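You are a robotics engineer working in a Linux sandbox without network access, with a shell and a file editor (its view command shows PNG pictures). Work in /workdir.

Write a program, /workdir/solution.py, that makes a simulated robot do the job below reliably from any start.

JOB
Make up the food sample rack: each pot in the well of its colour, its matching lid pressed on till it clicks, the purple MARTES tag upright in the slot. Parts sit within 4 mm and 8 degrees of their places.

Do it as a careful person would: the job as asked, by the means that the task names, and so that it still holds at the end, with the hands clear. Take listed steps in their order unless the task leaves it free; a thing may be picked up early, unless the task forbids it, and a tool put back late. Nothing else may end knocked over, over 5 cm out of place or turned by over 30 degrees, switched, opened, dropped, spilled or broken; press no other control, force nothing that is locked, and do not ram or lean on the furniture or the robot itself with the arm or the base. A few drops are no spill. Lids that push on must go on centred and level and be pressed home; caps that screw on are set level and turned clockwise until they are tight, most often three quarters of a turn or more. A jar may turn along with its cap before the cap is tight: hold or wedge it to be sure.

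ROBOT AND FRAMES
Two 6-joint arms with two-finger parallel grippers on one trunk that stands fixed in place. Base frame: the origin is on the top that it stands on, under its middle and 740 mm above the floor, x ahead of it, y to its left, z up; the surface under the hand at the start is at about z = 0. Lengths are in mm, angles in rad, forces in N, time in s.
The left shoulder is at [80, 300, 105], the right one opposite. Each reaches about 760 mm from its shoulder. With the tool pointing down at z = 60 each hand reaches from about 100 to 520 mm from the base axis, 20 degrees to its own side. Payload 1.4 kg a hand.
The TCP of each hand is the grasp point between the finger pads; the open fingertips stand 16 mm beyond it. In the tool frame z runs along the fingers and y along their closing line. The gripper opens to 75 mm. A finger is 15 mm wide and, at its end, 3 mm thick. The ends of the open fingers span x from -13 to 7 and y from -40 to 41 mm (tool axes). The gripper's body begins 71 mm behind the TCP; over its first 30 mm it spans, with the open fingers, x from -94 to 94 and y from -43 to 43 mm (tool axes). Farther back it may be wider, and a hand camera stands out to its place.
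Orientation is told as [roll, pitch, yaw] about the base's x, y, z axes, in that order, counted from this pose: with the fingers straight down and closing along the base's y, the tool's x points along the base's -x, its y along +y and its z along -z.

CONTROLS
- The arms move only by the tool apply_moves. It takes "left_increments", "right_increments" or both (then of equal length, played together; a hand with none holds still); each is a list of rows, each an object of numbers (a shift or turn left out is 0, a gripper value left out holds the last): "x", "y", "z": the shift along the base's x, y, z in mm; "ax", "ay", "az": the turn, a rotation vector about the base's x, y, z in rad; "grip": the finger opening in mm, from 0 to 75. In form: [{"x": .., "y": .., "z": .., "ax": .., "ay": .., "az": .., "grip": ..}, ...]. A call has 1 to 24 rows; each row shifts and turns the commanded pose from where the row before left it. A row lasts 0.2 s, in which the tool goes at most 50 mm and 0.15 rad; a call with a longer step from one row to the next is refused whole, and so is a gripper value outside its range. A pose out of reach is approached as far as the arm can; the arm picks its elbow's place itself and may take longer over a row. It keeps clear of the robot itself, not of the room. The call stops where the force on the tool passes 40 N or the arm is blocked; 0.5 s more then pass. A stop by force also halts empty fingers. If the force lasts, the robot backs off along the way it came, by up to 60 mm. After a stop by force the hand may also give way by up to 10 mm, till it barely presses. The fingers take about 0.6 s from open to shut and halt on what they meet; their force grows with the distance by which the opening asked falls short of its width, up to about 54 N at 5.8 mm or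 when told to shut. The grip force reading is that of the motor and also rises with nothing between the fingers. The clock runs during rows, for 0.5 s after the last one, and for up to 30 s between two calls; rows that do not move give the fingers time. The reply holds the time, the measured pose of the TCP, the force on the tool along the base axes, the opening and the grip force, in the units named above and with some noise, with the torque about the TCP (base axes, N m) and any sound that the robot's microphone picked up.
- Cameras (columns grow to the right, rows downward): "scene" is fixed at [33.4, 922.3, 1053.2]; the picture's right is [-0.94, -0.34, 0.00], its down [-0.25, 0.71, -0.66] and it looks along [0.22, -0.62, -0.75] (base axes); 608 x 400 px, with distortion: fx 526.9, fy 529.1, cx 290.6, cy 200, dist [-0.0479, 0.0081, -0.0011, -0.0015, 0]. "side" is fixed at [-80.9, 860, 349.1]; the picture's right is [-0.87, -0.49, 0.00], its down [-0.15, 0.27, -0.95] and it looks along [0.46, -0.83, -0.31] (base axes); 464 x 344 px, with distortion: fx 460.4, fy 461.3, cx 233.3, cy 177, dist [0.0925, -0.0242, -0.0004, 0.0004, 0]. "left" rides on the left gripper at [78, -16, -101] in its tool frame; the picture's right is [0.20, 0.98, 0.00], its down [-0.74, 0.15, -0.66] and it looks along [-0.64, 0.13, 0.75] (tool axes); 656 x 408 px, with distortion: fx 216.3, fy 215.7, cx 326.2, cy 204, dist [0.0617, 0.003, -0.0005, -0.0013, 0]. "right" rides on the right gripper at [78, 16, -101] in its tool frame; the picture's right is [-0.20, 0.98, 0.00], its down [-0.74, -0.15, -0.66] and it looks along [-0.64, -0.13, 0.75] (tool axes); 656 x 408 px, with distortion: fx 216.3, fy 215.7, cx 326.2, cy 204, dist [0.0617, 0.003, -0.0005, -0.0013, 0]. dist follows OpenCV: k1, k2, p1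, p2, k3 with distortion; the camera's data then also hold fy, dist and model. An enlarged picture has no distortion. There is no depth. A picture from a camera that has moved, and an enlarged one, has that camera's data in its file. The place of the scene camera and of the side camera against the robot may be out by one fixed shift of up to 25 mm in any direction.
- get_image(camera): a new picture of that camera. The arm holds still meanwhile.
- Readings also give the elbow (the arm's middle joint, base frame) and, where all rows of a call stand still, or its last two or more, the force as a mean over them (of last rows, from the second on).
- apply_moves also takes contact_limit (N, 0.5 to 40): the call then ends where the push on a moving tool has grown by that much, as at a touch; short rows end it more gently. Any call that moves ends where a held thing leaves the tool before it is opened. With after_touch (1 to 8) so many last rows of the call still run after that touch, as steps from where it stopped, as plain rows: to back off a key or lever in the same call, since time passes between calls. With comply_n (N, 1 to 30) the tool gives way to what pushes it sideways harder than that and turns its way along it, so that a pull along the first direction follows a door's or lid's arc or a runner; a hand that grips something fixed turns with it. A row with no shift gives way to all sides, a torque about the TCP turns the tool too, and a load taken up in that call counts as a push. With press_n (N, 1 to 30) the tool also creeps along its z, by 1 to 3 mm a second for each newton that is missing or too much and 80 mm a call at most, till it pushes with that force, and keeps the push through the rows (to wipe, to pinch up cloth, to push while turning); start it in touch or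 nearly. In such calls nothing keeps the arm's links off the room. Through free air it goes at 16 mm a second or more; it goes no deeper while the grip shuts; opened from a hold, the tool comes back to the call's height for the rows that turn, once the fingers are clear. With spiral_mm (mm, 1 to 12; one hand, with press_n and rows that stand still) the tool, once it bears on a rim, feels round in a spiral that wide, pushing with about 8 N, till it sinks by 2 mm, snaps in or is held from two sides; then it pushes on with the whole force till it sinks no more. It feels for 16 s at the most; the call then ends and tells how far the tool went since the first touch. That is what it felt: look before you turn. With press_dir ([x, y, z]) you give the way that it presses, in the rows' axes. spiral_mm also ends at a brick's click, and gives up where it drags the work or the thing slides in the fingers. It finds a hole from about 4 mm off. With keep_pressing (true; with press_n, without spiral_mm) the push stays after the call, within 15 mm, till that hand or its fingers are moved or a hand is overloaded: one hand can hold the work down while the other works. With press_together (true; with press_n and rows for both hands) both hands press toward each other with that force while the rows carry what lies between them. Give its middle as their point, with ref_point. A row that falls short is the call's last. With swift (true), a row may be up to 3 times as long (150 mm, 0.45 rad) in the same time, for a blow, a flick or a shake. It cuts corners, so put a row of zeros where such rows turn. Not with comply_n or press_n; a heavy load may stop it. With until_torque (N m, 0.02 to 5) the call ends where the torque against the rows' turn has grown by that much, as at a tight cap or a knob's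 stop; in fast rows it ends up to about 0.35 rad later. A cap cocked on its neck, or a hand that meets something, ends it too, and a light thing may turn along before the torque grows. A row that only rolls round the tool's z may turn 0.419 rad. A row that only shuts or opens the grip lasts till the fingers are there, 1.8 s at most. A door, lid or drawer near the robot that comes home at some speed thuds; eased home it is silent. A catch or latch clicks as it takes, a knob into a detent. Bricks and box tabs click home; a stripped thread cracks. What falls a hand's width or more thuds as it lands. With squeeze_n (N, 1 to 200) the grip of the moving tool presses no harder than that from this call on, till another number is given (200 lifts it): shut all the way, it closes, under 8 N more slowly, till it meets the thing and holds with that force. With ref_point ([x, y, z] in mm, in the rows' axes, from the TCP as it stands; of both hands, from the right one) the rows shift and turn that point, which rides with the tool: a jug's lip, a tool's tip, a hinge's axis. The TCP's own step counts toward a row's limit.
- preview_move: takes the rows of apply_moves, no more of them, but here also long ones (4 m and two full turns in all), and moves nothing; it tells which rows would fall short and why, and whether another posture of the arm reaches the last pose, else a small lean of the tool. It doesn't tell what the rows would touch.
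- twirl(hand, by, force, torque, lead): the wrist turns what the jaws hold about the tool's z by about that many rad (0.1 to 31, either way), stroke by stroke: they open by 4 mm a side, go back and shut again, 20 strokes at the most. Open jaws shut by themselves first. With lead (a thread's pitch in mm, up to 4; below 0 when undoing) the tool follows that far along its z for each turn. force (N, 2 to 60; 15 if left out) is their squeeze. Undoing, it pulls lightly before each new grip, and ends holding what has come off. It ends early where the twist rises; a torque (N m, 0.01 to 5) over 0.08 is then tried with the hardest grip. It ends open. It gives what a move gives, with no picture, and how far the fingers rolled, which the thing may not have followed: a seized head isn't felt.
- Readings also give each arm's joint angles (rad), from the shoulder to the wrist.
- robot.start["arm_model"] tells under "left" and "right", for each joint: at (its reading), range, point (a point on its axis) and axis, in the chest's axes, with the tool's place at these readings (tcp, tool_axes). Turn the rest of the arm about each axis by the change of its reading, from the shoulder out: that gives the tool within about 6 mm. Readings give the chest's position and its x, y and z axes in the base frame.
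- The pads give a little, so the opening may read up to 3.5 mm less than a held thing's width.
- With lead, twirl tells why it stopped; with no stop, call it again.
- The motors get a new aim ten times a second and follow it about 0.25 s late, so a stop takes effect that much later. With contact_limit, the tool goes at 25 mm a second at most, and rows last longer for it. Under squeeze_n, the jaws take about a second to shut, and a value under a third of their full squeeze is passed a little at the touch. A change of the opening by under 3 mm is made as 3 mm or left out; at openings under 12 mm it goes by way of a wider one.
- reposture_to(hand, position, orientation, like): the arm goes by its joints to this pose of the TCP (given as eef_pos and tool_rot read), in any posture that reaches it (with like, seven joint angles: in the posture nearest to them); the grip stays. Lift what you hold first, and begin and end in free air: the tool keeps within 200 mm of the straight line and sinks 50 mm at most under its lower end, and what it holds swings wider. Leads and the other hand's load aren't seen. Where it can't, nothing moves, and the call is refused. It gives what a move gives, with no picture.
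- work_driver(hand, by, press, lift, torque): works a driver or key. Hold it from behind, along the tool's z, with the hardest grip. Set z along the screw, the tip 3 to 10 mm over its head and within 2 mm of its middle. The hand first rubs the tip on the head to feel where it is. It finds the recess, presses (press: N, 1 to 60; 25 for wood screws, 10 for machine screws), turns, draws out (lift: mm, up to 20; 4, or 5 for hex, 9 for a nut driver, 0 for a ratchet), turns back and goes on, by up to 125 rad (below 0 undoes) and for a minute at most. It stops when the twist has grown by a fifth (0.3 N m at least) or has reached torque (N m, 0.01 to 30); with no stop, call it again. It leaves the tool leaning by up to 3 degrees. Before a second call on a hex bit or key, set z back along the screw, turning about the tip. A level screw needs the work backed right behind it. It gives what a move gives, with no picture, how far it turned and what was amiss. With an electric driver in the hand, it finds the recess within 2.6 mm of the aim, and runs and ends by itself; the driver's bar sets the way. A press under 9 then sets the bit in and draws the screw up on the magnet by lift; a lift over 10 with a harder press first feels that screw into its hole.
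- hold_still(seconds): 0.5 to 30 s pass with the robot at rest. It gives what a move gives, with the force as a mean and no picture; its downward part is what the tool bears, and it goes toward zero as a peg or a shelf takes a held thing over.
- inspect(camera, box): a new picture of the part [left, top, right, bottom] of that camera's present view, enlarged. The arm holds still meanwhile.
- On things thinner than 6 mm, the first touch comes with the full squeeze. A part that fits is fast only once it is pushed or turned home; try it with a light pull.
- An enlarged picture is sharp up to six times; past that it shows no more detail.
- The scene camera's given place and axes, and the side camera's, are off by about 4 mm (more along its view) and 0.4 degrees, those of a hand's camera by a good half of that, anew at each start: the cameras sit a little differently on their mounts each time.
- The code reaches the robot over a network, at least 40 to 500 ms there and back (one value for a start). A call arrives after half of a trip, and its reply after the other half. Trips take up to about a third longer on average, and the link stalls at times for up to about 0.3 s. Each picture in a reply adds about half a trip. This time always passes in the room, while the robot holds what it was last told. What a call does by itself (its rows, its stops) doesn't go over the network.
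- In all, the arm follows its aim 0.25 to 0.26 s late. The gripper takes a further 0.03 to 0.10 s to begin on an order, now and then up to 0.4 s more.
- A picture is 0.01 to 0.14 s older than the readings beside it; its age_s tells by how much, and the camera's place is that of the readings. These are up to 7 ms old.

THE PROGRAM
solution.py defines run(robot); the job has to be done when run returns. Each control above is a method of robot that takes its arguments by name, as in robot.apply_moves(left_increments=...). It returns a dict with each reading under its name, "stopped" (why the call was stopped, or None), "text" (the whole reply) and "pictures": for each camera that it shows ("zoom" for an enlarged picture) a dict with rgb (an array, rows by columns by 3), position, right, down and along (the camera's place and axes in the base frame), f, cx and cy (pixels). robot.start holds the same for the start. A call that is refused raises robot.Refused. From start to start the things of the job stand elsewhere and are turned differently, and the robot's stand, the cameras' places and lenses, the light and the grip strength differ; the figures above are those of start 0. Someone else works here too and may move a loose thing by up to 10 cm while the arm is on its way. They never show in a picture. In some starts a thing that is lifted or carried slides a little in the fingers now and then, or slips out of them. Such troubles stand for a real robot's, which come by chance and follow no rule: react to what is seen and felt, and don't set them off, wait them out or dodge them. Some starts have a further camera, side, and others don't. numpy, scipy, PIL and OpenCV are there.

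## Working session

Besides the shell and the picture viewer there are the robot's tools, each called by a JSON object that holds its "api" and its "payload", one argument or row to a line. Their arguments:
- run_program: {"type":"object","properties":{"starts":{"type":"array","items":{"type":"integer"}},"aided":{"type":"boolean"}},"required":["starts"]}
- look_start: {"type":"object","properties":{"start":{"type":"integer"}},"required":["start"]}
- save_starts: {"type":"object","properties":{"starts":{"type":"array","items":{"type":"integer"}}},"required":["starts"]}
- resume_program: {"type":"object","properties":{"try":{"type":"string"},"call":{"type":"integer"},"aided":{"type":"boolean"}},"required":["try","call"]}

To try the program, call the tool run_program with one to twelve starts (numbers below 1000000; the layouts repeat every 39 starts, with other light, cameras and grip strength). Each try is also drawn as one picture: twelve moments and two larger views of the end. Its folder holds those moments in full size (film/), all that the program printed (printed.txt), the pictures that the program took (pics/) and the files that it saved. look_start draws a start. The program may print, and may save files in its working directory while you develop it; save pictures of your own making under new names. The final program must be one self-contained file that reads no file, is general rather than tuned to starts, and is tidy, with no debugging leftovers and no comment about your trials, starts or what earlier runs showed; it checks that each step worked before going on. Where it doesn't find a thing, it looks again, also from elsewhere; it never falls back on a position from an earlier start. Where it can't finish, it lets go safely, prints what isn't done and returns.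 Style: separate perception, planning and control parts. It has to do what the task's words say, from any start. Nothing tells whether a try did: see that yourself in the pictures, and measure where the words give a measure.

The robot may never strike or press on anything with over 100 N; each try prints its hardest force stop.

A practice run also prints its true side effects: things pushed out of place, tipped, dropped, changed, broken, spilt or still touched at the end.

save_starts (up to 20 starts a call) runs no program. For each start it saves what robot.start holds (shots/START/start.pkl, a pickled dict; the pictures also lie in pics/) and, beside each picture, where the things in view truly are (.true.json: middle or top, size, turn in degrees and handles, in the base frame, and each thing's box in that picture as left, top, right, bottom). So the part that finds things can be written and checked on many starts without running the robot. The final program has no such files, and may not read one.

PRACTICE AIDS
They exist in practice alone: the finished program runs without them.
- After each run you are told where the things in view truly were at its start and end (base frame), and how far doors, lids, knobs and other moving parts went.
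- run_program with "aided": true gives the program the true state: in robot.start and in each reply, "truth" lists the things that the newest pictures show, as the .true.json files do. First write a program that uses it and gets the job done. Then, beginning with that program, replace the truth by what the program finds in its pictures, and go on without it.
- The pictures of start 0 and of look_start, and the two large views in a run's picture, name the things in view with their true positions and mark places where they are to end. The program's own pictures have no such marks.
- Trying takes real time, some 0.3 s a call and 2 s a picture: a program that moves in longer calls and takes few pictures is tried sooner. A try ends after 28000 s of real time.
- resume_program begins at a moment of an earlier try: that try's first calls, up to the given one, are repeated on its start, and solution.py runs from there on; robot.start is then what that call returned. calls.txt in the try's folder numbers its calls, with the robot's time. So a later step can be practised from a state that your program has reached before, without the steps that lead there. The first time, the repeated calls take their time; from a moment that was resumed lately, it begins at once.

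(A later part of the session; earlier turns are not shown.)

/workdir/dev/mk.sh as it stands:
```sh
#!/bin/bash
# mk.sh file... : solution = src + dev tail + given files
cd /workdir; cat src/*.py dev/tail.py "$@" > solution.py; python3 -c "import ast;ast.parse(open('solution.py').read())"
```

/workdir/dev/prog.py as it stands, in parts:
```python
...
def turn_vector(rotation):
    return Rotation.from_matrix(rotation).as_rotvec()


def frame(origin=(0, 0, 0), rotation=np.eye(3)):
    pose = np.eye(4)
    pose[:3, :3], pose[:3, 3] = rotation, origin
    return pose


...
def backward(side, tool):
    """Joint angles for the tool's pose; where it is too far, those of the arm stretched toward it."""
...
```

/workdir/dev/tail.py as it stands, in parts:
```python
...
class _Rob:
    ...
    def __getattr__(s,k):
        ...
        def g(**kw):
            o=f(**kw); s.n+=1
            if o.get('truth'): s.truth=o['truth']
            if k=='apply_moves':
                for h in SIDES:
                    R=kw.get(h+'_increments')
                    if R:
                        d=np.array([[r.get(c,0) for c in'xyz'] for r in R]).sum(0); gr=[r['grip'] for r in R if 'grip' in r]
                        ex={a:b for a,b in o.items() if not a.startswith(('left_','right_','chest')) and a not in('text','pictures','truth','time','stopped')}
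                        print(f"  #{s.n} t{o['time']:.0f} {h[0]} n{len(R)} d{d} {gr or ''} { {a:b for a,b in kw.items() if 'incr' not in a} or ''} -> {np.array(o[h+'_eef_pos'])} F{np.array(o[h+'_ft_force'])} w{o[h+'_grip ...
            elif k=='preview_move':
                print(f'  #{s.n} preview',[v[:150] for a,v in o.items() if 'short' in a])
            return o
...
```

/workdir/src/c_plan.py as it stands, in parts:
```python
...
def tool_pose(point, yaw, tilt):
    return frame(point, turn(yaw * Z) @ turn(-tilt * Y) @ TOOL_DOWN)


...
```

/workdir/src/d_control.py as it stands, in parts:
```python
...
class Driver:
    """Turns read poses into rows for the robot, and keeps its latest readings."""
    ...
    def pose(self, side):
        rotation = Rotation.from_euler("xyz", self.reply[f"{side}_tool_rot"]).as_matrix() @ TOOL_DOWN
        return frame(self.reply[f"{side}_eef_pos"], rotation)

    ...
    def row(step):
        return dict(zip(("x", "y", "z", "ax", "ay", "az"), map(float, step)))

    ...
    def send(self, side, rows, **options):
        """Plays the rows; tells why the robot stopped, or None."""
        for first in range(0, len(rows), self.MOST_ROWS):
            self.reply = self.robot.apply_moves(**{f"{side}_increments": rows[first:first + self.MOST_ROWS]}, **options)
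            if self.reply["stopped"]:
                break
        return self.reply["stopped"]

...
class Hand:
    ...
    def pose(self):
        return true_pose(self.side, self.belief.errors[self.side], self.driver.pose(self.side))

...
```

```bash
cd /workdir; sed -i "s/if not a.startswith(('left_','right_','chest'))/if not a.startswith(('left_','right_','chest')) and 'joints allow' not in a/" dev/tail.py; sed -E 's/ *\{"(left|right) joints allow[^]]*\]\}?//' runs/010_start0/log.txt | awk 'NR>112' | grep -v "^  #.* n3 d\[ 0.  0. -3.\].*[0-9]$" | sed -E 's/^( v[0-9]+ [lr]).*(HELD.*) play.*/\1 \2/' | grep -v "play" | cut -c1-330 | awk '/=====.*lid/{p=1} p' | grep -v " n2 d.*w[0-9.]* g[0-9.]*$"; grep "#5 \|#7 " runs/010_start0/log.txt | cut -c1-900
```

```text
===== Thing(kind='lid', colour='orange')
  #110 t137 l n16 d[-110.7  423.7   91.4]   -> [171.3 521.1 184.3] F[0.3 0.  0.1] w75.1 g0.1
  #111 t140 r n13 d[121.2 354.8 -59.7]   -> [ 300.8 -144.8  117. ] F[-2.1 -1.4 -2.2] w75.1 g0.1
  #113 t142 r n5 d[  1.7   2.2 -68. ]   -> [ 304.6 -142.3   50.9] F[-0.7 -0.4  0.8] w75.1 g0.1
  #116 t144 r n4 d[ -1.1   0.1 -29.4]   -> [ 301.9 -143.4   19.3] F[0.1 0.7 0.6] w75.1 g0.2
 v39 r HELD [-0.6  0.2 18. ] [-0.1  0. ]
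  #120 t150 r n14 d[-91.  208.2  87.1]   -> [210.1  66.1 104.9] F[-0.7 -3.1 -0.5] w54.8 g26.0
 v40 r HELD [-0.5  0.2 18. ] [ 0.4 -0.2]
 v41 r HELD [-0.6  0.2 18.1] [-0.6  0.1]
 v42 r HELD [-0.7  0.2 18.2] [ 0.1 -0.1]
 v43 r HELD [-0.8  0.3 18.3] [ 0.1 -0.2]
  #132 t159 r n3 d[-0.  -0.1 -3.6]   -> [210.9  64.4  86.3] F[-0.1  1.   0.3] w54.8 g26.0
want 11.0 err [-0.1 -0.2  0.7] meanF [0.6, 2.07, 0.61]
want 8.0 err [-0.2 -0.5  0.3] meanF [0.88, 2.36, 0.93]
want 5.0 err [0.2 0.3 0.7] meanF [0.25, 1.26, 0.93]
want 2.0 err [ 0.2 -0.   1.4] meanF [0.48, 1.5, 0.83]
want -1.0 err [-0.4 -0.   2.3] meanF [0.66, 1.36, 0.81]
want -4.0 err [-0.2 -0.1  5.1] meanF [1.69, 4.0, 4.73]
 v44 r HELD [-0.5  0.3 18. ] [ 0.6 -0.3]
TRUTH [('sample lid', [206.0, 77.0, 63.0], 0, [56.0, 71.0]), ('sample lid', [447.0, -151.0, 7.0], 0, [0.0, 14.0]), ('sample lid', [358.0, -226.0, 7.0], 0, [0.0, 14.0]), ('sample lid', [517.0, -276.0, 7.0], 0, [0.0, 14.0]), ('sample lid', [188.0, -195.0, 7.0], 0, [0.0, 14.0])]
  #139 t168 r n8 d[0 0 0]  {'press_n': 28, 'press_dir': [0, 0, -1]} -> [211.   65.1  69.9] F[ 0.8  0.6 17.7] w54.8 g31.7, 'heard': 'snap'}
les: [-1.079, -0.281, 0.0, 1.84, 1.171, 1.607, -0.009]
left_elbow: [35.0, 252.9, 359.0]
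right_eef_pos: [211.0, 65.1, 69.9]
right_tool_rot: [0.003, -0.159, 1.196]
right_ft_force: [0.8, 0.6, 17.7]
right_mean force: [0.58, 1.89, 15.31]
right_torque: [-0.05, -0.03, 0.0]
right_grip_width: 54.8
right_grasp_force: 31.7
right_joint angles: [1.178, 0.511, 0.0, 1.384, 1.087, 1.566, -0.017]
right_elbow: [117.2, -161.8, 335.2]
right joints allow a turn about the tool's z of: [2.094, -2.094]
chest position: [0.1, 0.0, 105.0]
chest axes: [[1.0, 0.0, 0.0001], [0.0, 1.0, 0.0], [-0.0001, 0.0, 1.0]]
heard: snap
 v45 r HELD [ 0.   0.4 16.9] [ 3.8 -2. ]
TRUTH [('sample lid', [206.0, 77.0, 62.0], 0, [55.0, 69.0]), ('sample lid', [447.0, -151.0, 7.0], 0, [0.0, 14.0]), ('sample lid', [358.0, -226.0, 7.0], 0, [0.0, 14.0]), ('sample lid', [517.0, -276.0, 7.0], 0, [0.0, 14.0]), ('sample lid', [188.0, -195.0, 7.0], 0, [0.0, 14.0])]
  #143 t170 r n3 d[ 0.4 -0.2 40. ]   -> [211.3  63.4  65.9] F[-1.4 -0.8 -1. ] w67.8 g0.0
rel rack [-81.1  40.5  54.3] 5.37369042953802
===== Thing(kind='lid', colour='blue')
  #146 t175 r n12 d[ 234.2 -219.3   46.6]   -> [ 444.6 -155.5  113.3] F[6.  1.7 1.5] w74.8 g0.0
  #148 t176 r n5 d[  0.    0.2 -66. ]   -> [ 445.1 -155.6   51.2] F[1.  1.  1.2] w74.8 g0.1
  #151 t179 r n4 d[  0.3   0.6 -30. ]   -> [ 445.4 -154.5   17.7] F[-0.2 -0.5  1.2] w74.8 g0.0
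 v51 r HELD [ 1.5  0.1 17.2] [-0.1  0.3]
  #156 t186 r n16 d[-156.8  242.2   86.6]   -> [287.2  86.9  97.8] F[-2.8 -6.1 -2.2] w55.1 g25.5
 v52 r HELD [ 1.5  0.1 17.3] [-0.3 -0.1]
 v53 r HELD [ 1.5  0.  17.2] [-0.4  0.2]
 v54 r HELD [ 1.5  0.  17.3] [0. 0.]
  #163 t191 r n3 d[ 0.  -0.1 -4.2]   -> [288.6  86.6  83.7] F[1.6 2.1 0.9] w55.1 g26.2
want 11.0 err [-0.  -0.3  0.9] meanF [2.33, 4.58, 1.39]
want 8.0 err [-0.1 -0.5  1.1] meanF [2.07, 3.78, 1.28]
want 5.0 err [ 0.  -0.5  1.7] meanF [1.13, 2.85, 1.03]
want 2.0 err [-0.2 -0.8  1.7] meanF [1.46, 2.53, 1.1]
want -1.0 err [ 0.2 -0.5  2.4] meanF [1.29, 2.81, 2.09]
want -4.0 err [ 0.3 -0.5  5.3] meanF [2.34, 4.56, 4.24]
 v55 r HELD [ 1.5 -0.  17.4] [0.8 0. ]
TRUTH [('sample lid', [206.0, 77.0, 62.0], 0, [55.0, 69.0]), ('sample lid', [284.0, 98.0, 63.0], 1, [56.0, 71.0]), ('sample lid', [358.0, -226.0, 7.0], 0, [0.0, 14.0]), ('sample lid', [517.0, -276.0, 7.0], 0, [0.0, 14.0]), ('sample lid', [188.0, -195.0, 7.0], 0, [0.0, 14.0])]
  #170 t199 r n8 d[0 0 0]  {'press_n': 28, 'press_dir': [0, 0, -1]} -> [289.   87.5  69.9] F[-1.9 -1.9 16.9] w54.8 g25.7
ngles: [-1.079, -0.281, 0.0, 1.84, 1.171, 1.607, -0.01]
left_elbow: [35.0, 252.9, 359.0]
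right_eef_pos: [289.0, 87.5, 69.9]
right_tool_rot: [-0.007, -0.286, 1.318]
right_ft_force: [-1.9, -1.9, 16.9]
right_mean force: [1.01, 2.53, 13.61]
right_torque: [-0.02, -0.06, 0.01]
right_grip_width: 54.8
right_grasp_force: 25.7
right_joint angles: [1.037, 0.616, 0.0, 1.223, 1.023, 1.499, -0.269]
right_elbow: [148.0, -151.1, 319.8]
right joints allow a turn about the tool's z of: [2.443, -1.745]
chest position: [0.1, 0.0, 105.0]
chest axes: [[1.0, 0.0, 0.0002], [0.0, 1.0, 0.0001], [-0.0002, -0.0001, 1.0]]
 v56 r HELD [ 1.5  0.1 18.2] [ 2.8 -1.1]
TRUTH [('sample lid', [206.0, 77.0, 62.0], 0, [55.0, 69.0]), ('sample lid', [284.0, 99.0, 63.0], 0, [56.0, 70.0]), ('sample lid', [358.0, -226.0, 7.0], 0, [0.0, 14.0]), ('sample lid', [517.0, -276.0, 7.0], 0, [0.0, 14.0]), ('sample lid', [188.0, -195.0, 7.0], 0, [0.0, 14.0])]
  #172 t200 r n2 d[0 0 0] [67.6]  -> [288.9  87.4  43.3] F[ 0.1  0.2 -0.4] w67.8 g0.0 stopped in row 1 (right hand): the force on the tool passed its limit at 40 N (the readings are from after the stop); the commanded pose is now the measured one, 'stops so far': '1, the hardest at 40 N', 'stopped in row 1 (right hand)': 'the fo
  #174 t202 r n3 d[ 0.3 -0.3 40. ]   -> [288.8  86.6  78.5] F[-0.8 -0.1 -0.7] w67.8 g0.1, 'stops so far': '1, the hardest at 40 N'}
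  #175 t203 r n2 d[0 0 0] [75.0]  -> [288.8  87.   78.6] F[-0.3  0.7 -0.9] w74.8 g0.1, 'stops so far': '1, the hardest at 40 N'}
rel rack [ 0.4 40.  55. ] 2.6763776145618756
===== Thing(kind='tag', colour='purple')
  #177 t206 r n11 d[ 229.3 -140.8   33.8]   -> [517.7 -54.2 115.8] F[-9.  -5.1 -4.1] w74.8 g0.0, 'stops so far': '1, the hardest at 40 N'}
  #179 t207 r n4 d[  0.3   0.1 -40.9]   -> [519.6 -53.1  71.4] F[3.6 2.1 0.8] w74.8 g0.1, 'stops so far': '1, the hardest at 40 N'}
  #180 t208 r n2 d[-1.6 -1.   3.5]   -> [517.2 -53.8  74.8] F[ 0.  -0.4  0.2] w74.8 g0.0, 'stops so far': '1, the hardest at 40 N'}
  #182 t210 r n4 d[  0.6  -0.7 -29.5]   -> [517.8 -53.5  49.8] F[ 1.   0.1 -0.7] w74.8 g0.1, 'stops so far': '1, the hardest at 40 N'}
  #183 t211 r n2 d[ 0.  -1.  -4.5]   -> [518.3 -55.   45.9] F[5.7 4.3 0.5] w74.8 g0.1, 'stops so far': '1, the hardest at 40 N'}
  #184 t212 r n2 d[-0.5  0.5 -0.6]   -> [518.  -55.6  43.3] F[-1.2 -0.4  0.7] w74.8 g0.0, 'stops so far': '1, the hardest at 40 N'}
  #185 t213 r n2 d[-0.2  1.1  2. ]   -> [516.6 -54.5  43.7] F[-0.9 -0.7  0.3] w74.8 g0.0, 'stops so far': '1, the hardest at 40 N'}
  #186 t214 r n2 d[ 1.2 -0.   1.6]   -> [519.1 -53.5  48.8] F[-1.2 -0.6 -0.3] w74.8 g0.2, 'stops so far': '1, the hardest at 40 N'}
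  #187 t215 r n2 d[-1.3 -1.  -3.5]   -> [516.7 -54.7  42.6] F[ 0.2 -1.   2.1] w74.8 g0.0, 'stops so far': '1, the hardest at 40 N'}
  #189 t218 r n2 d[0 0 0] [0.0] {'squeeze_n': 20} -> [517.7 -56.3  43.6] F[-8.7 -4.8 -0.1] w54.3 g16.4, 'stops so far': '1, the hardest at 40 N'}
 v62 r HELD [15.2  0.1 38.1] [-0.  0.]
  #191 t223 r n23 d[-130.8   90.2   74.2]   -> [387.4  35.  119.2] F[4.4 2.1 1.6] w54.3 g15.8, 'stops so far': '1, the hardest at 40 N'}
 v63 r HELD [14.7  0.2 38.9] [2.1 0.1]
  #193 t224 r n3 d[ -1.5   1.  -31.5]   -> [387.2  36.1  85.1] F[1.2 0.3 0.4] w54.3 g16.3, 'stops so far': '1, the hardest at 40 N'}
  #194 t225 r n2 d[-1.3 -0.1  2.6]   -> [386.2  35.7  88.8] F[-3.9 -3.2 -1.4] w54.3 g16.9, 'stops so far': '1, the hardest at 40 N'}
  #195 t226 r n2 d[-0.3  0.3 -1.1]   -> [386.1  35.7  88. ] F[ 0.4 -0.1  0.8] w54.3 g16.7, 'stops so far': '1, the hardest at 40 N'}
 v64 r HELD [15.   0.4 38.8] [-0.6  0.6]
  #197 t228 r n2 d[-0.7  0.4 -0.3]   -> [384.1  37.2  84.6] F[1.6 1.2 0.6] w54.3 g16.0, 'stops so far': '1, the hardest at 40 N'}
  #198 t229 r n2 d[ 1.3 -1.1  3.1]   -> [384.7  35.7  86.3] F[ 0.8  0.8 -0.8] w54.3 g16.2, 'stops so far': '1, the hardest at 40 N'}
  #199 t230 r n2 d[0.7 0.4 1.4]   -> [384.8  35.7  88.5] F[-4.7 -3.8 -2.2] w54.3 g15.9, 'stops so far': '1, the hardest at 40 N'}
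  #200 t231 r n2 d[ 0.6  0.4 -0.8]   -> [385.5  37.1  91.1] F[-0.6 -1.4 -0.7] w54.3 g16.1, 'stops so far': '1, the hardest at 40 N'}
  #201 t232 r n2 d[-0.1 -1.  -3.4]   -> [385.8  36.1  89.5] F[0.1 0.  0.3] w54.3 g16.6, 'stops so far': '1, the hardest at 40 N'}
  #202 t232 r n2 d[-0.4  0.  -1.8]   -> [385.5  35.7  86.9] F[0.3 0.9 1.5] w54.3 g16.1, 'stops so far': '1, the hardest at 40 N'}
 v65 r HELD [15.   0.5 38.8] [-0.1  0.2]
  #204 t234 r n2 d[ 0.9 -0.4  0.7]   -> [385.2  35.5  86.2] F[-1.4 -0.5 -0.5] w54.3 g15.7, 'stops so far': '1, the hardest at 40 N'}
  #205 t235 r n2 d[ 1.2 -0.2  1.4]   -> [387.5  34.6  85.7] F[-5.3 -3.  -1.5] w54.3 g16.4, 'stops so far': '1, the hardest at 40 N'}
  #206 t236 r n2 d[-1.1  0.7  1.9]   -> [386.1  35.5  86.5] F[ 0.7  0.4 -0.4] w54.3 g16.1, 'stops so far': '1, the hardest at 40 N'}
  #207 t237 r n2 d[ 0.3 -0.2  1.1]   -> [386.   35.5  88.5] F[-3.7 -4.  -2.7] w54.3 g16.3, 'stops so far': '1, the hardest at 40 N'}
  #208 t238 r n2 d[ 0.4 -0.2 -0.9]   -> [386.5  36.   88.5] F[1.1 0.6 0.6] w54.3 g16.2, 'stops so far': '1, the hardest at 40 N'}
  #209 t239 r n2 d[-0.1 -0.7 -0.9]   -> [386.2  34.9  88.3] F[ 0.   0.3 -0.1] w54.3 g16.3, 'stops so far': '1, the hardest at 40 N'}
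 v66 r HELD [15.   0.5 38.7] [-0.2  0.1]
  #211 t240 r n3 d[-0.1  0.5 -4.9]   -> [386.6  34.8  84.3] F[5.6 4.3 1.6] w54.3 g16.5, 'stops so far': '1, the hardest at 40 N'}
want 18.0 err [ 0.5 -0.6  0.9] meanF [1.19, 1.04, 0.26]
  #212 t242 r n3 d[ 0.  0. -3.]   -> [386.2  35.6  82.1] F[0.2 1.  0.6] w54.3 g16.1, 'stops so far': '1, the hardest at 40 N'}
want 15.0 err [0.1 0.2 1.7] meanF [0.83, 0.75, 0.43]
  #213 t243 r n3 d[ 0.  0. -3.]   -> [386.1  35.7  77.5] F[-0.8 -1.3 -0.6] w54.3 g16.2, 'stops so far': '1, the hardest at 40 N'}
want 12.0 err [0.  0.3 0.2] meanF [0.39, 0.52, 0.4]
  #214 t244 r n3 d[ 0.  0. -3.]   -> [386.1  35.7  75.8] F[0.5 0.8 0.5] w54.3 g16.6, 'stops so far': '1, the hardest at 40 N'}
want 9.0 err [0.  0.3 1.5] meanF [1.49, 0.86, 0.59]
  #215 t246 r n3 d[ 0.  0. -3.]   -> [386.4  35.7  72.4] F[0.1 0.4 0. ] w54.3 g15.9, 'stops so far': '1, the hardest at 40 N'}
want 6.0 err [0.4 0.3 1.1] meanF [0.34, 0.53, -0.06]
  #216 t247 r n3 d[ 0.  0. -3.]   -> [386.1  35.6  69.7] F[1.6 0.6 0.2] w54.3 g16.2, 'stops so far': '1, the hardest at 40 N'}
want 3.0 err [0.1 0.2 1.4] meanF [1.53, 2.31, 0.74]
  #217 t248 r n3 d[ 0.  0. -3.]   -> [386.1  35.2  66.9] F[0.9 0.8 1.1] w54.3 g16.5, 'stops so far': '1, the hardest at 40 N'}
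want 0.0 err [ 0.1 -0.3  1.6] meanF [2.14, 1.89, 1.14]
  #218 t250 r n3 d[ 0.  0. -3.]   -> [385.7  36.2  64.8] F[ 0.2 -0.9  0.4] w54.3 g16.6, 'stops so far': '1, the hardest at 40 N'}
want -3.0 err [-0.3  0.7  2.5] meanF [0.2, 0.07, 0.95]
 v67 r HELD [15.   0.5 38.6] [ 0.4 -0.2]
TRUTH [('tuesday tag', [382.0, 45.0, 52.0], 2, [26.0, 78.0])]
  #220 t251 r n2 d[0 0 0] [67.0]  -> [385.8  34.8  64. ] F[-1.7 -0.5 -1. ] w67.5 g0.0, 'stops so far': '1, the hardest at 40 N'}
  #222 t253 r n4 d[ 0.2 -0.2 40. ]   -> [385.6  35.1 104.3] F[-0.7  0.3 -0.5] w67.5 g0.1, 'stops so far': '1, the hardest at 40 N'}
  #223 t254 r n2 d[0 0 0] [75.0]  -> [385.8  34.6 101.7] F[-0.9 -0.4  0.3] w75.1 g0.1, 'stops so far': '1, the hardest at 40 N'}
rel rack [ 80.1 -39.4  25.2] 1.7544766546500161
  #5 t10 r n22 d[-30.  256.2 -20. ]   -> [ 327.2 -195.2  162.8] F[-1.4 -1.6 -1.1] w75.1 g0.1  {'right hand out of reach, approached as far as the arm can': 'row 9 (row 9: joint 4 at its end (1 is at the shoulder); short by 12.0 mm and 0.105 rad)', "right joints allow a turn about the tool's z of": [0.349, -1.571]}
  #7 t11 r n15 d[-193.2  116.1   11. ]   -> [ 326.  -193.8  162. ] F[ 0.1 -0.9 -0.5] w75.1 g0.0  {'right hand out of reach, approached as far as the arm can': 'row 1 (row 1: joint 4 at its end (1 is at the shoulder); short by 16.0 mm and 0.087 rad)', "right joints allow a turn about the tool's z of": [0.524, -1.571]}
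```

View /workdir/runs/010_start0/film.png

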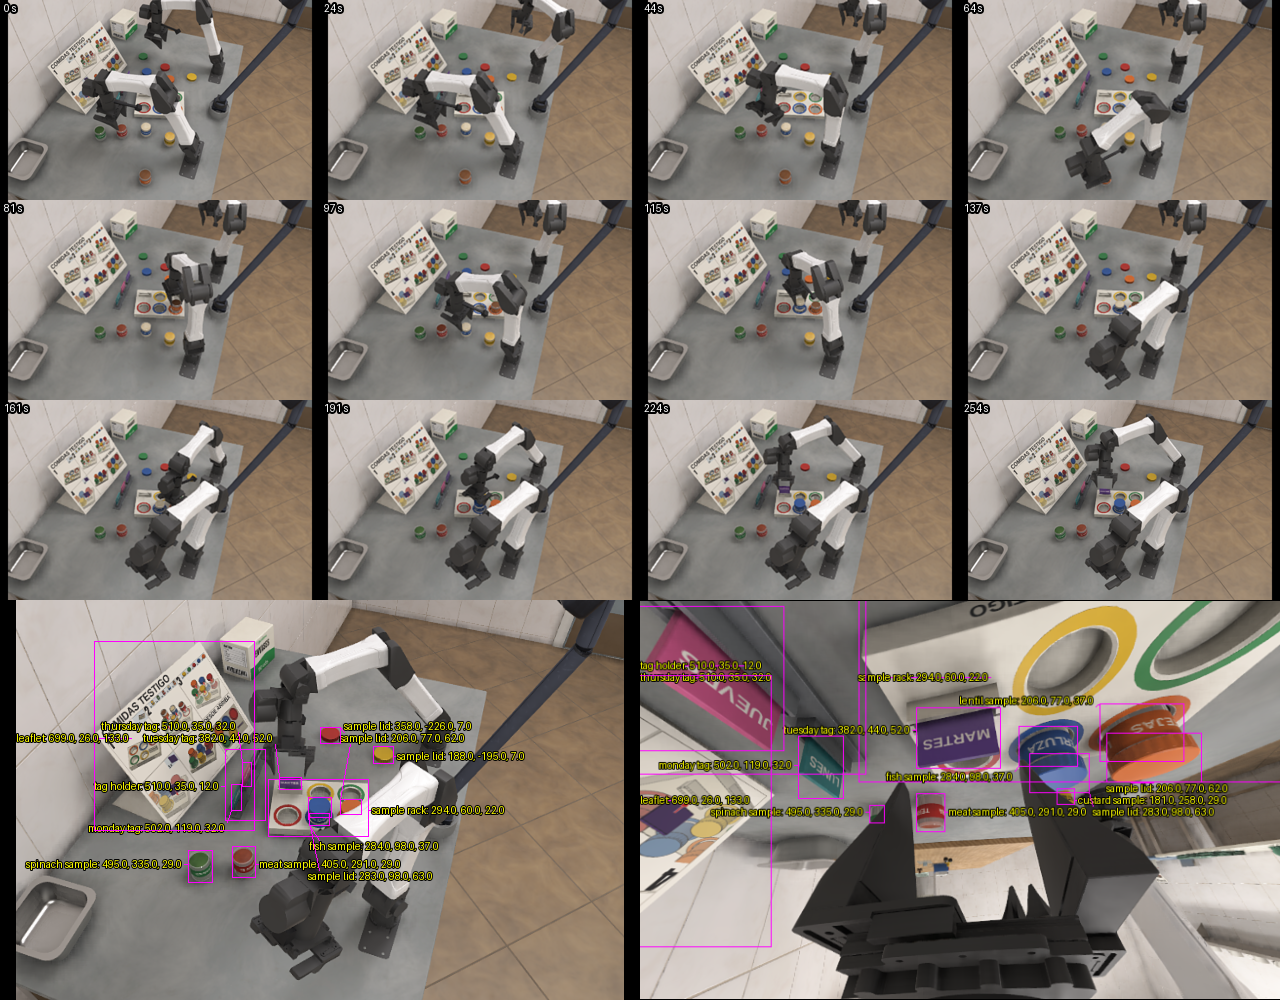

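```bash
cd /workdir; cat > dev/exp2.py <<'E'

def run(robot):
    _sys.stdout=open('log.txt','w',buffering=1)
    d=Driver(robot); side='right'; cmd=d.pose(side); rng=np.random.default_rng(0)
    def go(T,n=None,hold=0):
        nonlocal cmd
        st=np.r_[T[:3,3]-cmd[:3,3],turn_vector(T[:3,:3]@cmd[:3,:3].T)]; n=n or int(max(np.linalg.norm(st[:3])/30,np.linalg.norm(st[3:])/.12))+1
        d.send(side,[d.row(st/n)]*n); cmd=T; s=f"{np.array(d.pose(side)[:3,3]-T[:3,3])}"
        for k in range(hold): d.reply=robot.hold_still(seconds=0.5); s+=f" {np.array(d.pose(side)[:3,3]-T[:3,3])}"
        print(np.round(st[:3],1),s,np.round(1000*(backward(side,d.pose(side))-backward(side,T))).astype(int))
    for p,yaw,tilt in(((520,-100,130),0,.5),((300,-60,130),.8,.14)):
        T=tool_pose(np.array(p,float),yaw,tilt); go(T,hold=8)
        for dv in((0,0,-20),(0,0,-3),(0,0,3),(2,0,0),(0,2,0),(-2,-2,0),(0,0,-15)):
            T=frame(dv)@T; go(T,hold=6)
E
dev/mk.sh dev/exp2.py
```

```text
(no output)
```

{"api": "run_program", "payload": {
  "starts": [0],
  "aided": true
}}

```text
start 0: the program ran to its end; ended at 121 s after 116 calls; force stops 0; side effects: none; picture: runs/011_start0/film.png
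truly, at the start (base frame, mm): sample rack middle [294.0, 60.0, 22.0], turned 16.0 degrees; lentil sample middle [220.0, 469.0, 29.0], turned -5.0 degrees; fish sample middle [301.0, 245.0, 29.0], turned -63.0 degrees; meat sample middle [405.0, 291.0, 29.0], turned 163.0 degrees; spinach sample middle [495.0, 335.0, 29.0], turned -18.0 degrees; custard sample middle [181.0, 258.0, 29.0], turned 94.0 degrees; tuesday tag middle [519.0, -50.0, 32.0], turned -84.0 degrees; sample lid middle [303.0, -136.0, 7.0], turned 17.0 degrees; sample lid middle [447.0, -151.0, 7.0], turned 150.0 degrees; sample lid middle [358.0, -226.0, 7.0], turned 96.0 degrees; sample lid middle [517.0, -276.0, 7.0], turned -42.0 degrees; sample lid middle [188.0, -195.0, 7.0], turned 145.0 degrees; monday tag middle [502.0, 119.0, 32.0], turned -84.0 degrees; thursday tag middle [511.0, 35.0, 32.0], turned -84.0 degrees; tag holder middle [511.0, 35.0, 12.0], turned -84.0 degrees; pot box middle [730.0, -480.0, 65.0], turned -98.0 degrees
truly, at the end (base frame, mm): sample rack middle [294.0, 60.0, 22.0], turned 16.0 degrees; lentil sample middle [220.0, 469.0, 29.0], turned -5.0 degrees; fish sample middle [301.0, 245.0, 29.0], turned -63.0 degrees; meat sample middle [405.0, 291.0, 29.0], turned 163.0 degrees; spinach sample middle [495.0, 335.0, 29.0], turned -18.0 degrees; custard sample middle [181.0, 258.0, 29.0], turned 94.0 degrees; tuesday tag middle [519.0, -50.0, 32.0], turned -84.0 degrees; sample lid middle [303.0, -136.0, 7.0], turned 17.0 degrees; sample lid middle [447.0, -151.0, 7.0], turned 150.0 degrees; sample lid middle [358.0, -226.0, 7.0], turned 96.0 degrees; sample lid middle [517.0, -276.0, 7.0], turned -42.0 degrees; sample lid middle [188.0, -195.0, 7.0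], turned 145.0 degrees; monday tag middle [502.0, 119.0, 32.0], turned -84.0 degrees; thursday tag middle [511.0, 35.0, 32.0], turned -84.0 degrees; tag holder middle [511.0, 35.0, 12.0], turned -84.0 degrees; leaflet middle [699.0, 26.0, 133.0], turned -97.0 degrees
```

```bash
cd /workdir; cat runs/011_start0/log.txt | tr -s ' '
```

```text
[123.4 197.1 6.5] [-1.8 -2. -0.8] [-1.2 -0.8 -0.6] [-1.2 -0.8 -0.6] [-1.2 -0.8 -0.7] [-1.2 -0.8 -0.7] [-1.3 -0.8 -0.7] [-1.3 -0.8 -0.7] [-1.3 -0.8 -0.7] [-1.3 -0.8 -0.7] [ 0 -8 16 -7 0 -3]
[ 0. 0. -20.] [-1.5 0. -2.8] [-1.5 -0.1 -3.1] [-1.5 -0.1 -3. ] [-1.6 -0.1 -3. ] [-1.6 -0.1 -3. ] [-1.6 -0.1 -3. ] [-1.6 -0.1 -3. ] [ 1 1 8 0 -1 -1]
[ 0. 0. -3.] [-0.9 0. -2.2] [-0.9 0. -2.2] [-0.9 0. -2.2] [-0.9 0. -2.2] [-0.9 0. -2.2] [-0.9 0. -2.2] [-0.9 0. -2.2] [ 1 2 3 1 -1 -2]
[0. 0. 3.] [-1. 0.3 -2.2] [-0.6 -0.4 -2.4] [-0.6 -0.4 -2.4] [-0.5 -0.4 -2.3] [-0.5 -0.4 -2.3] [-0.5 -0.4 -2.3] [-0.5 -0.4 -2.3] [ 0 1 7 -3 -1 -1]
[2. 0. 0.] [-1.1 0.3 0.6] [-1.1 0.3 0.6] [-1.1 0.3 0.6] [-1.1 0.3 0.6] [-1.1 0.3 0.6] [-1.1 0.3 0.7] [-1. 0.3 0.7] [ 1 -8 12 -7 0 0]
[0. 2. 0.] [-0.5 -0.7 1.4] [-0.5 -0.6 1.5] [-0.5 -0.6 1.5] [-0.5 -0.6 1.5] [-0.5 -0.6 1.5] [-0.5 -0.6 1.5] [-0.5 -0.6 1.5] [-1 -7 7 -4 -1 -2]
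[-2. -2. 0.] [-0.9 -0.9 -3.7] [-1. -0.9 -4. ] [-1. -0.9 -4. ] [-1. -0.9 -4. ] [-1. -0.9 -3.9] [-1. -0.9 -3.9] [-1. -0.9 -3.9] [-1 0 13 -6 -1 -1]
[ 0. 0. -15.] [-1. -0.4 -2.5] [-1. -0.5 -2.7] [-1. -0.5 -2.7] [-1. -0.5 -2.7] [-1. -0.5 -2.7] [-1.1 -0.5 -2.7] [-1.1 -0.5 -2.7] [ 0 1 7 -2 0 0]
[-220. 40. 35.] [ 0.7 -1.2 -2.4] [ 0.6 -0.9 -2.6] [ 0.6 -1. -2.6] [ 0.6 -1. -2.6] [ 0.6 -1. -2.6] [ 0.5 -1. -2.6] [ 0.5 -1. -2.6] [ 0.5 -1. -2.6] [ 0.5 -1. -2.6] [ -3 -3 14 -12 0 -1]
[ 0. 0. -20.] [ 0.1 -1.8 -2. ] [ 0.2 -2. -2.1] [ 0.2 -2.1 -2.1] [ 0.2 -2.1 -2.1] [ 0.2 -2.1 -2.1] [ 0.1 -2.1 -2.1] [ 0.1 -2.1 -2.1] [-4 -3 13 -7 0 -3]
[ 0. 0. -3.] [-0.5 -1.9 -1.9] [-0.3 -2.1 -1.9] [-0.3 -2.1 -1.9] [-0.3 -2.1 -1.9] [-0.4 -2.1 -1.9] [-0.4 -2.1 -1.9] [-0.4 -2.1 -1.9] [-3 -3 11 -5 0 -2]
[0. 0. 3.] [-0.6 -2.4 -2.9] [-0.6 -2.4 -2.8] [-0.6 -2.4 -2.8] [-0.6 -2.4 -2.8] [-0.6 -2.4 -2.7] [-0.6 -2.3 -2.7] [-0.6 -2.3 -2.7] [-3 -4 16 -8 -1 -4]
[2. 0. 0.] [-1.1 -1.3 -1.2] [-1.1 -1.3 -1.1] [-1.1 -1.3 -1.1] [-1.1 -1.2 -1.1] [-1.1 -1.2 -1.1] [-1.1 -1.2 -1.1] [-1. -1.2 -1.1] [ 0 -8 15 -9 0 1]
[0. 2. 0.] [-0.4 -1.3 -0.2] [-0.4 -1.4 -0.2] [-0.4 -1.4 -0.2] [-0.4 -1.4 -0.2] [-0.4 -1.4 -0.2] [-0.4 -1.3 -0.2] [-0.4 -1.3 -0.2] [-2 -8 11 -6 0 -3]
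[-2. -2. 0.] [ 1. 0. -1.2] [ 1. 0. -1.2] [ 1. 0. -1.2] [ 0.9 0. -1.2] [ 0.9 -0.1 -1.2] [ 0.9 -0.1 -1.3] [ 0.9 -0.1 -1.3] [-2 2 2 -4 0 -3]
[ 0. 0. -15.] [0.6 0.1 0.2] [0.6 0. 0.1] [0.6 0. 0.1] [0.6 0. 0.1] [0.6 0. 0.1] [ 0.5 -0.1 0.1] [ 0.5 -0.1 0.1] [-1 0 -1 -1 0 -2]
```

```bash
cd /workdir; cat > dev/crop.py <<'E'
import sys,cv2,numpy as np
# crop.py run x0 y0 x1 y1 cols idx...
run=sys.argv[1]; x0,y0,x1,y1,cols=map(int,sys.argv[2:7]); a=[]
for i in sys.argv[7:]:
    im=cv2.imread(f'/workdir/runs/{run}/ov/{int(i):03d}.jpg')[y0:y1,x0:x1].copy(); cv2.putText(im,i,(4,18),0,.6,(255,255,255),2); a.append(im)
while len(a)%cols: a.append(a[0]*0)
im=np.vstack([np.hstack(a[i:i+cols]) for i in range(0,len(a),cols)]); k=min(1,1500/im.shape[1])
cv2.imwrite('/workdir/dev/m1.png',cv2.resize(im,None,fx=k,fy=k,interpolation=cv2.INTER_AREA))
E
python3 dev/crop.py 010_start0 330 230 1000 816 2 21 31 43 66
```

```text
(no output)
```

View /workdir/dev/m1.png

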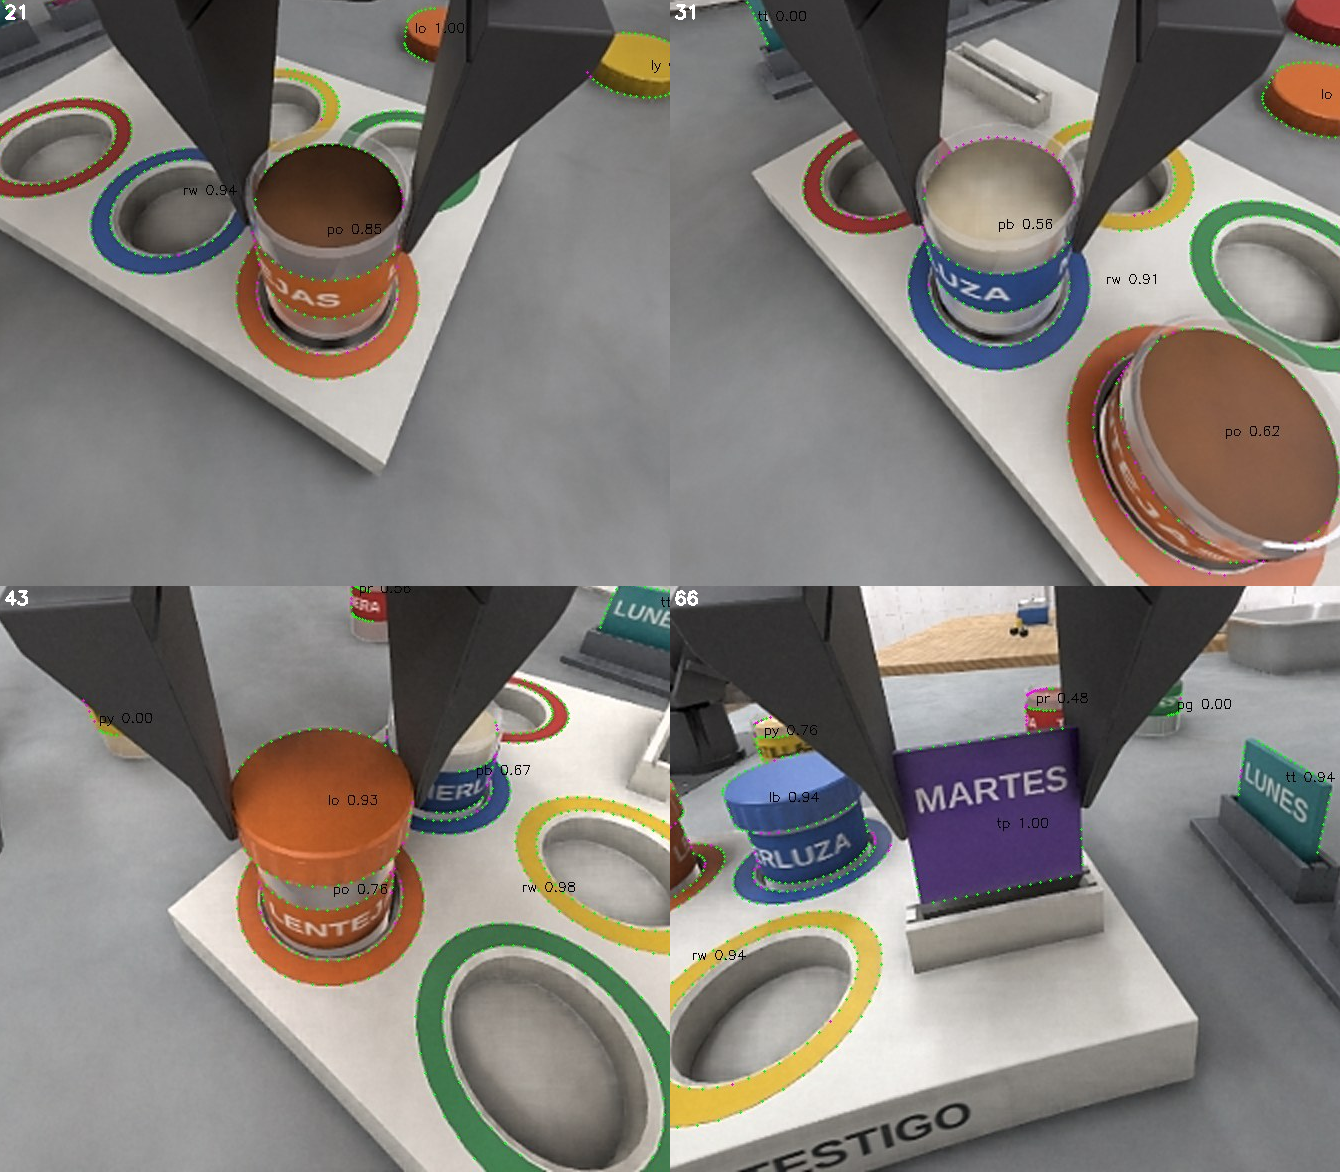

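```bash
cd /workdir; python3 dev/crop.py 010_start0 0 0 1312 816 2 0 1 9 20
```

```text
(no output)
```

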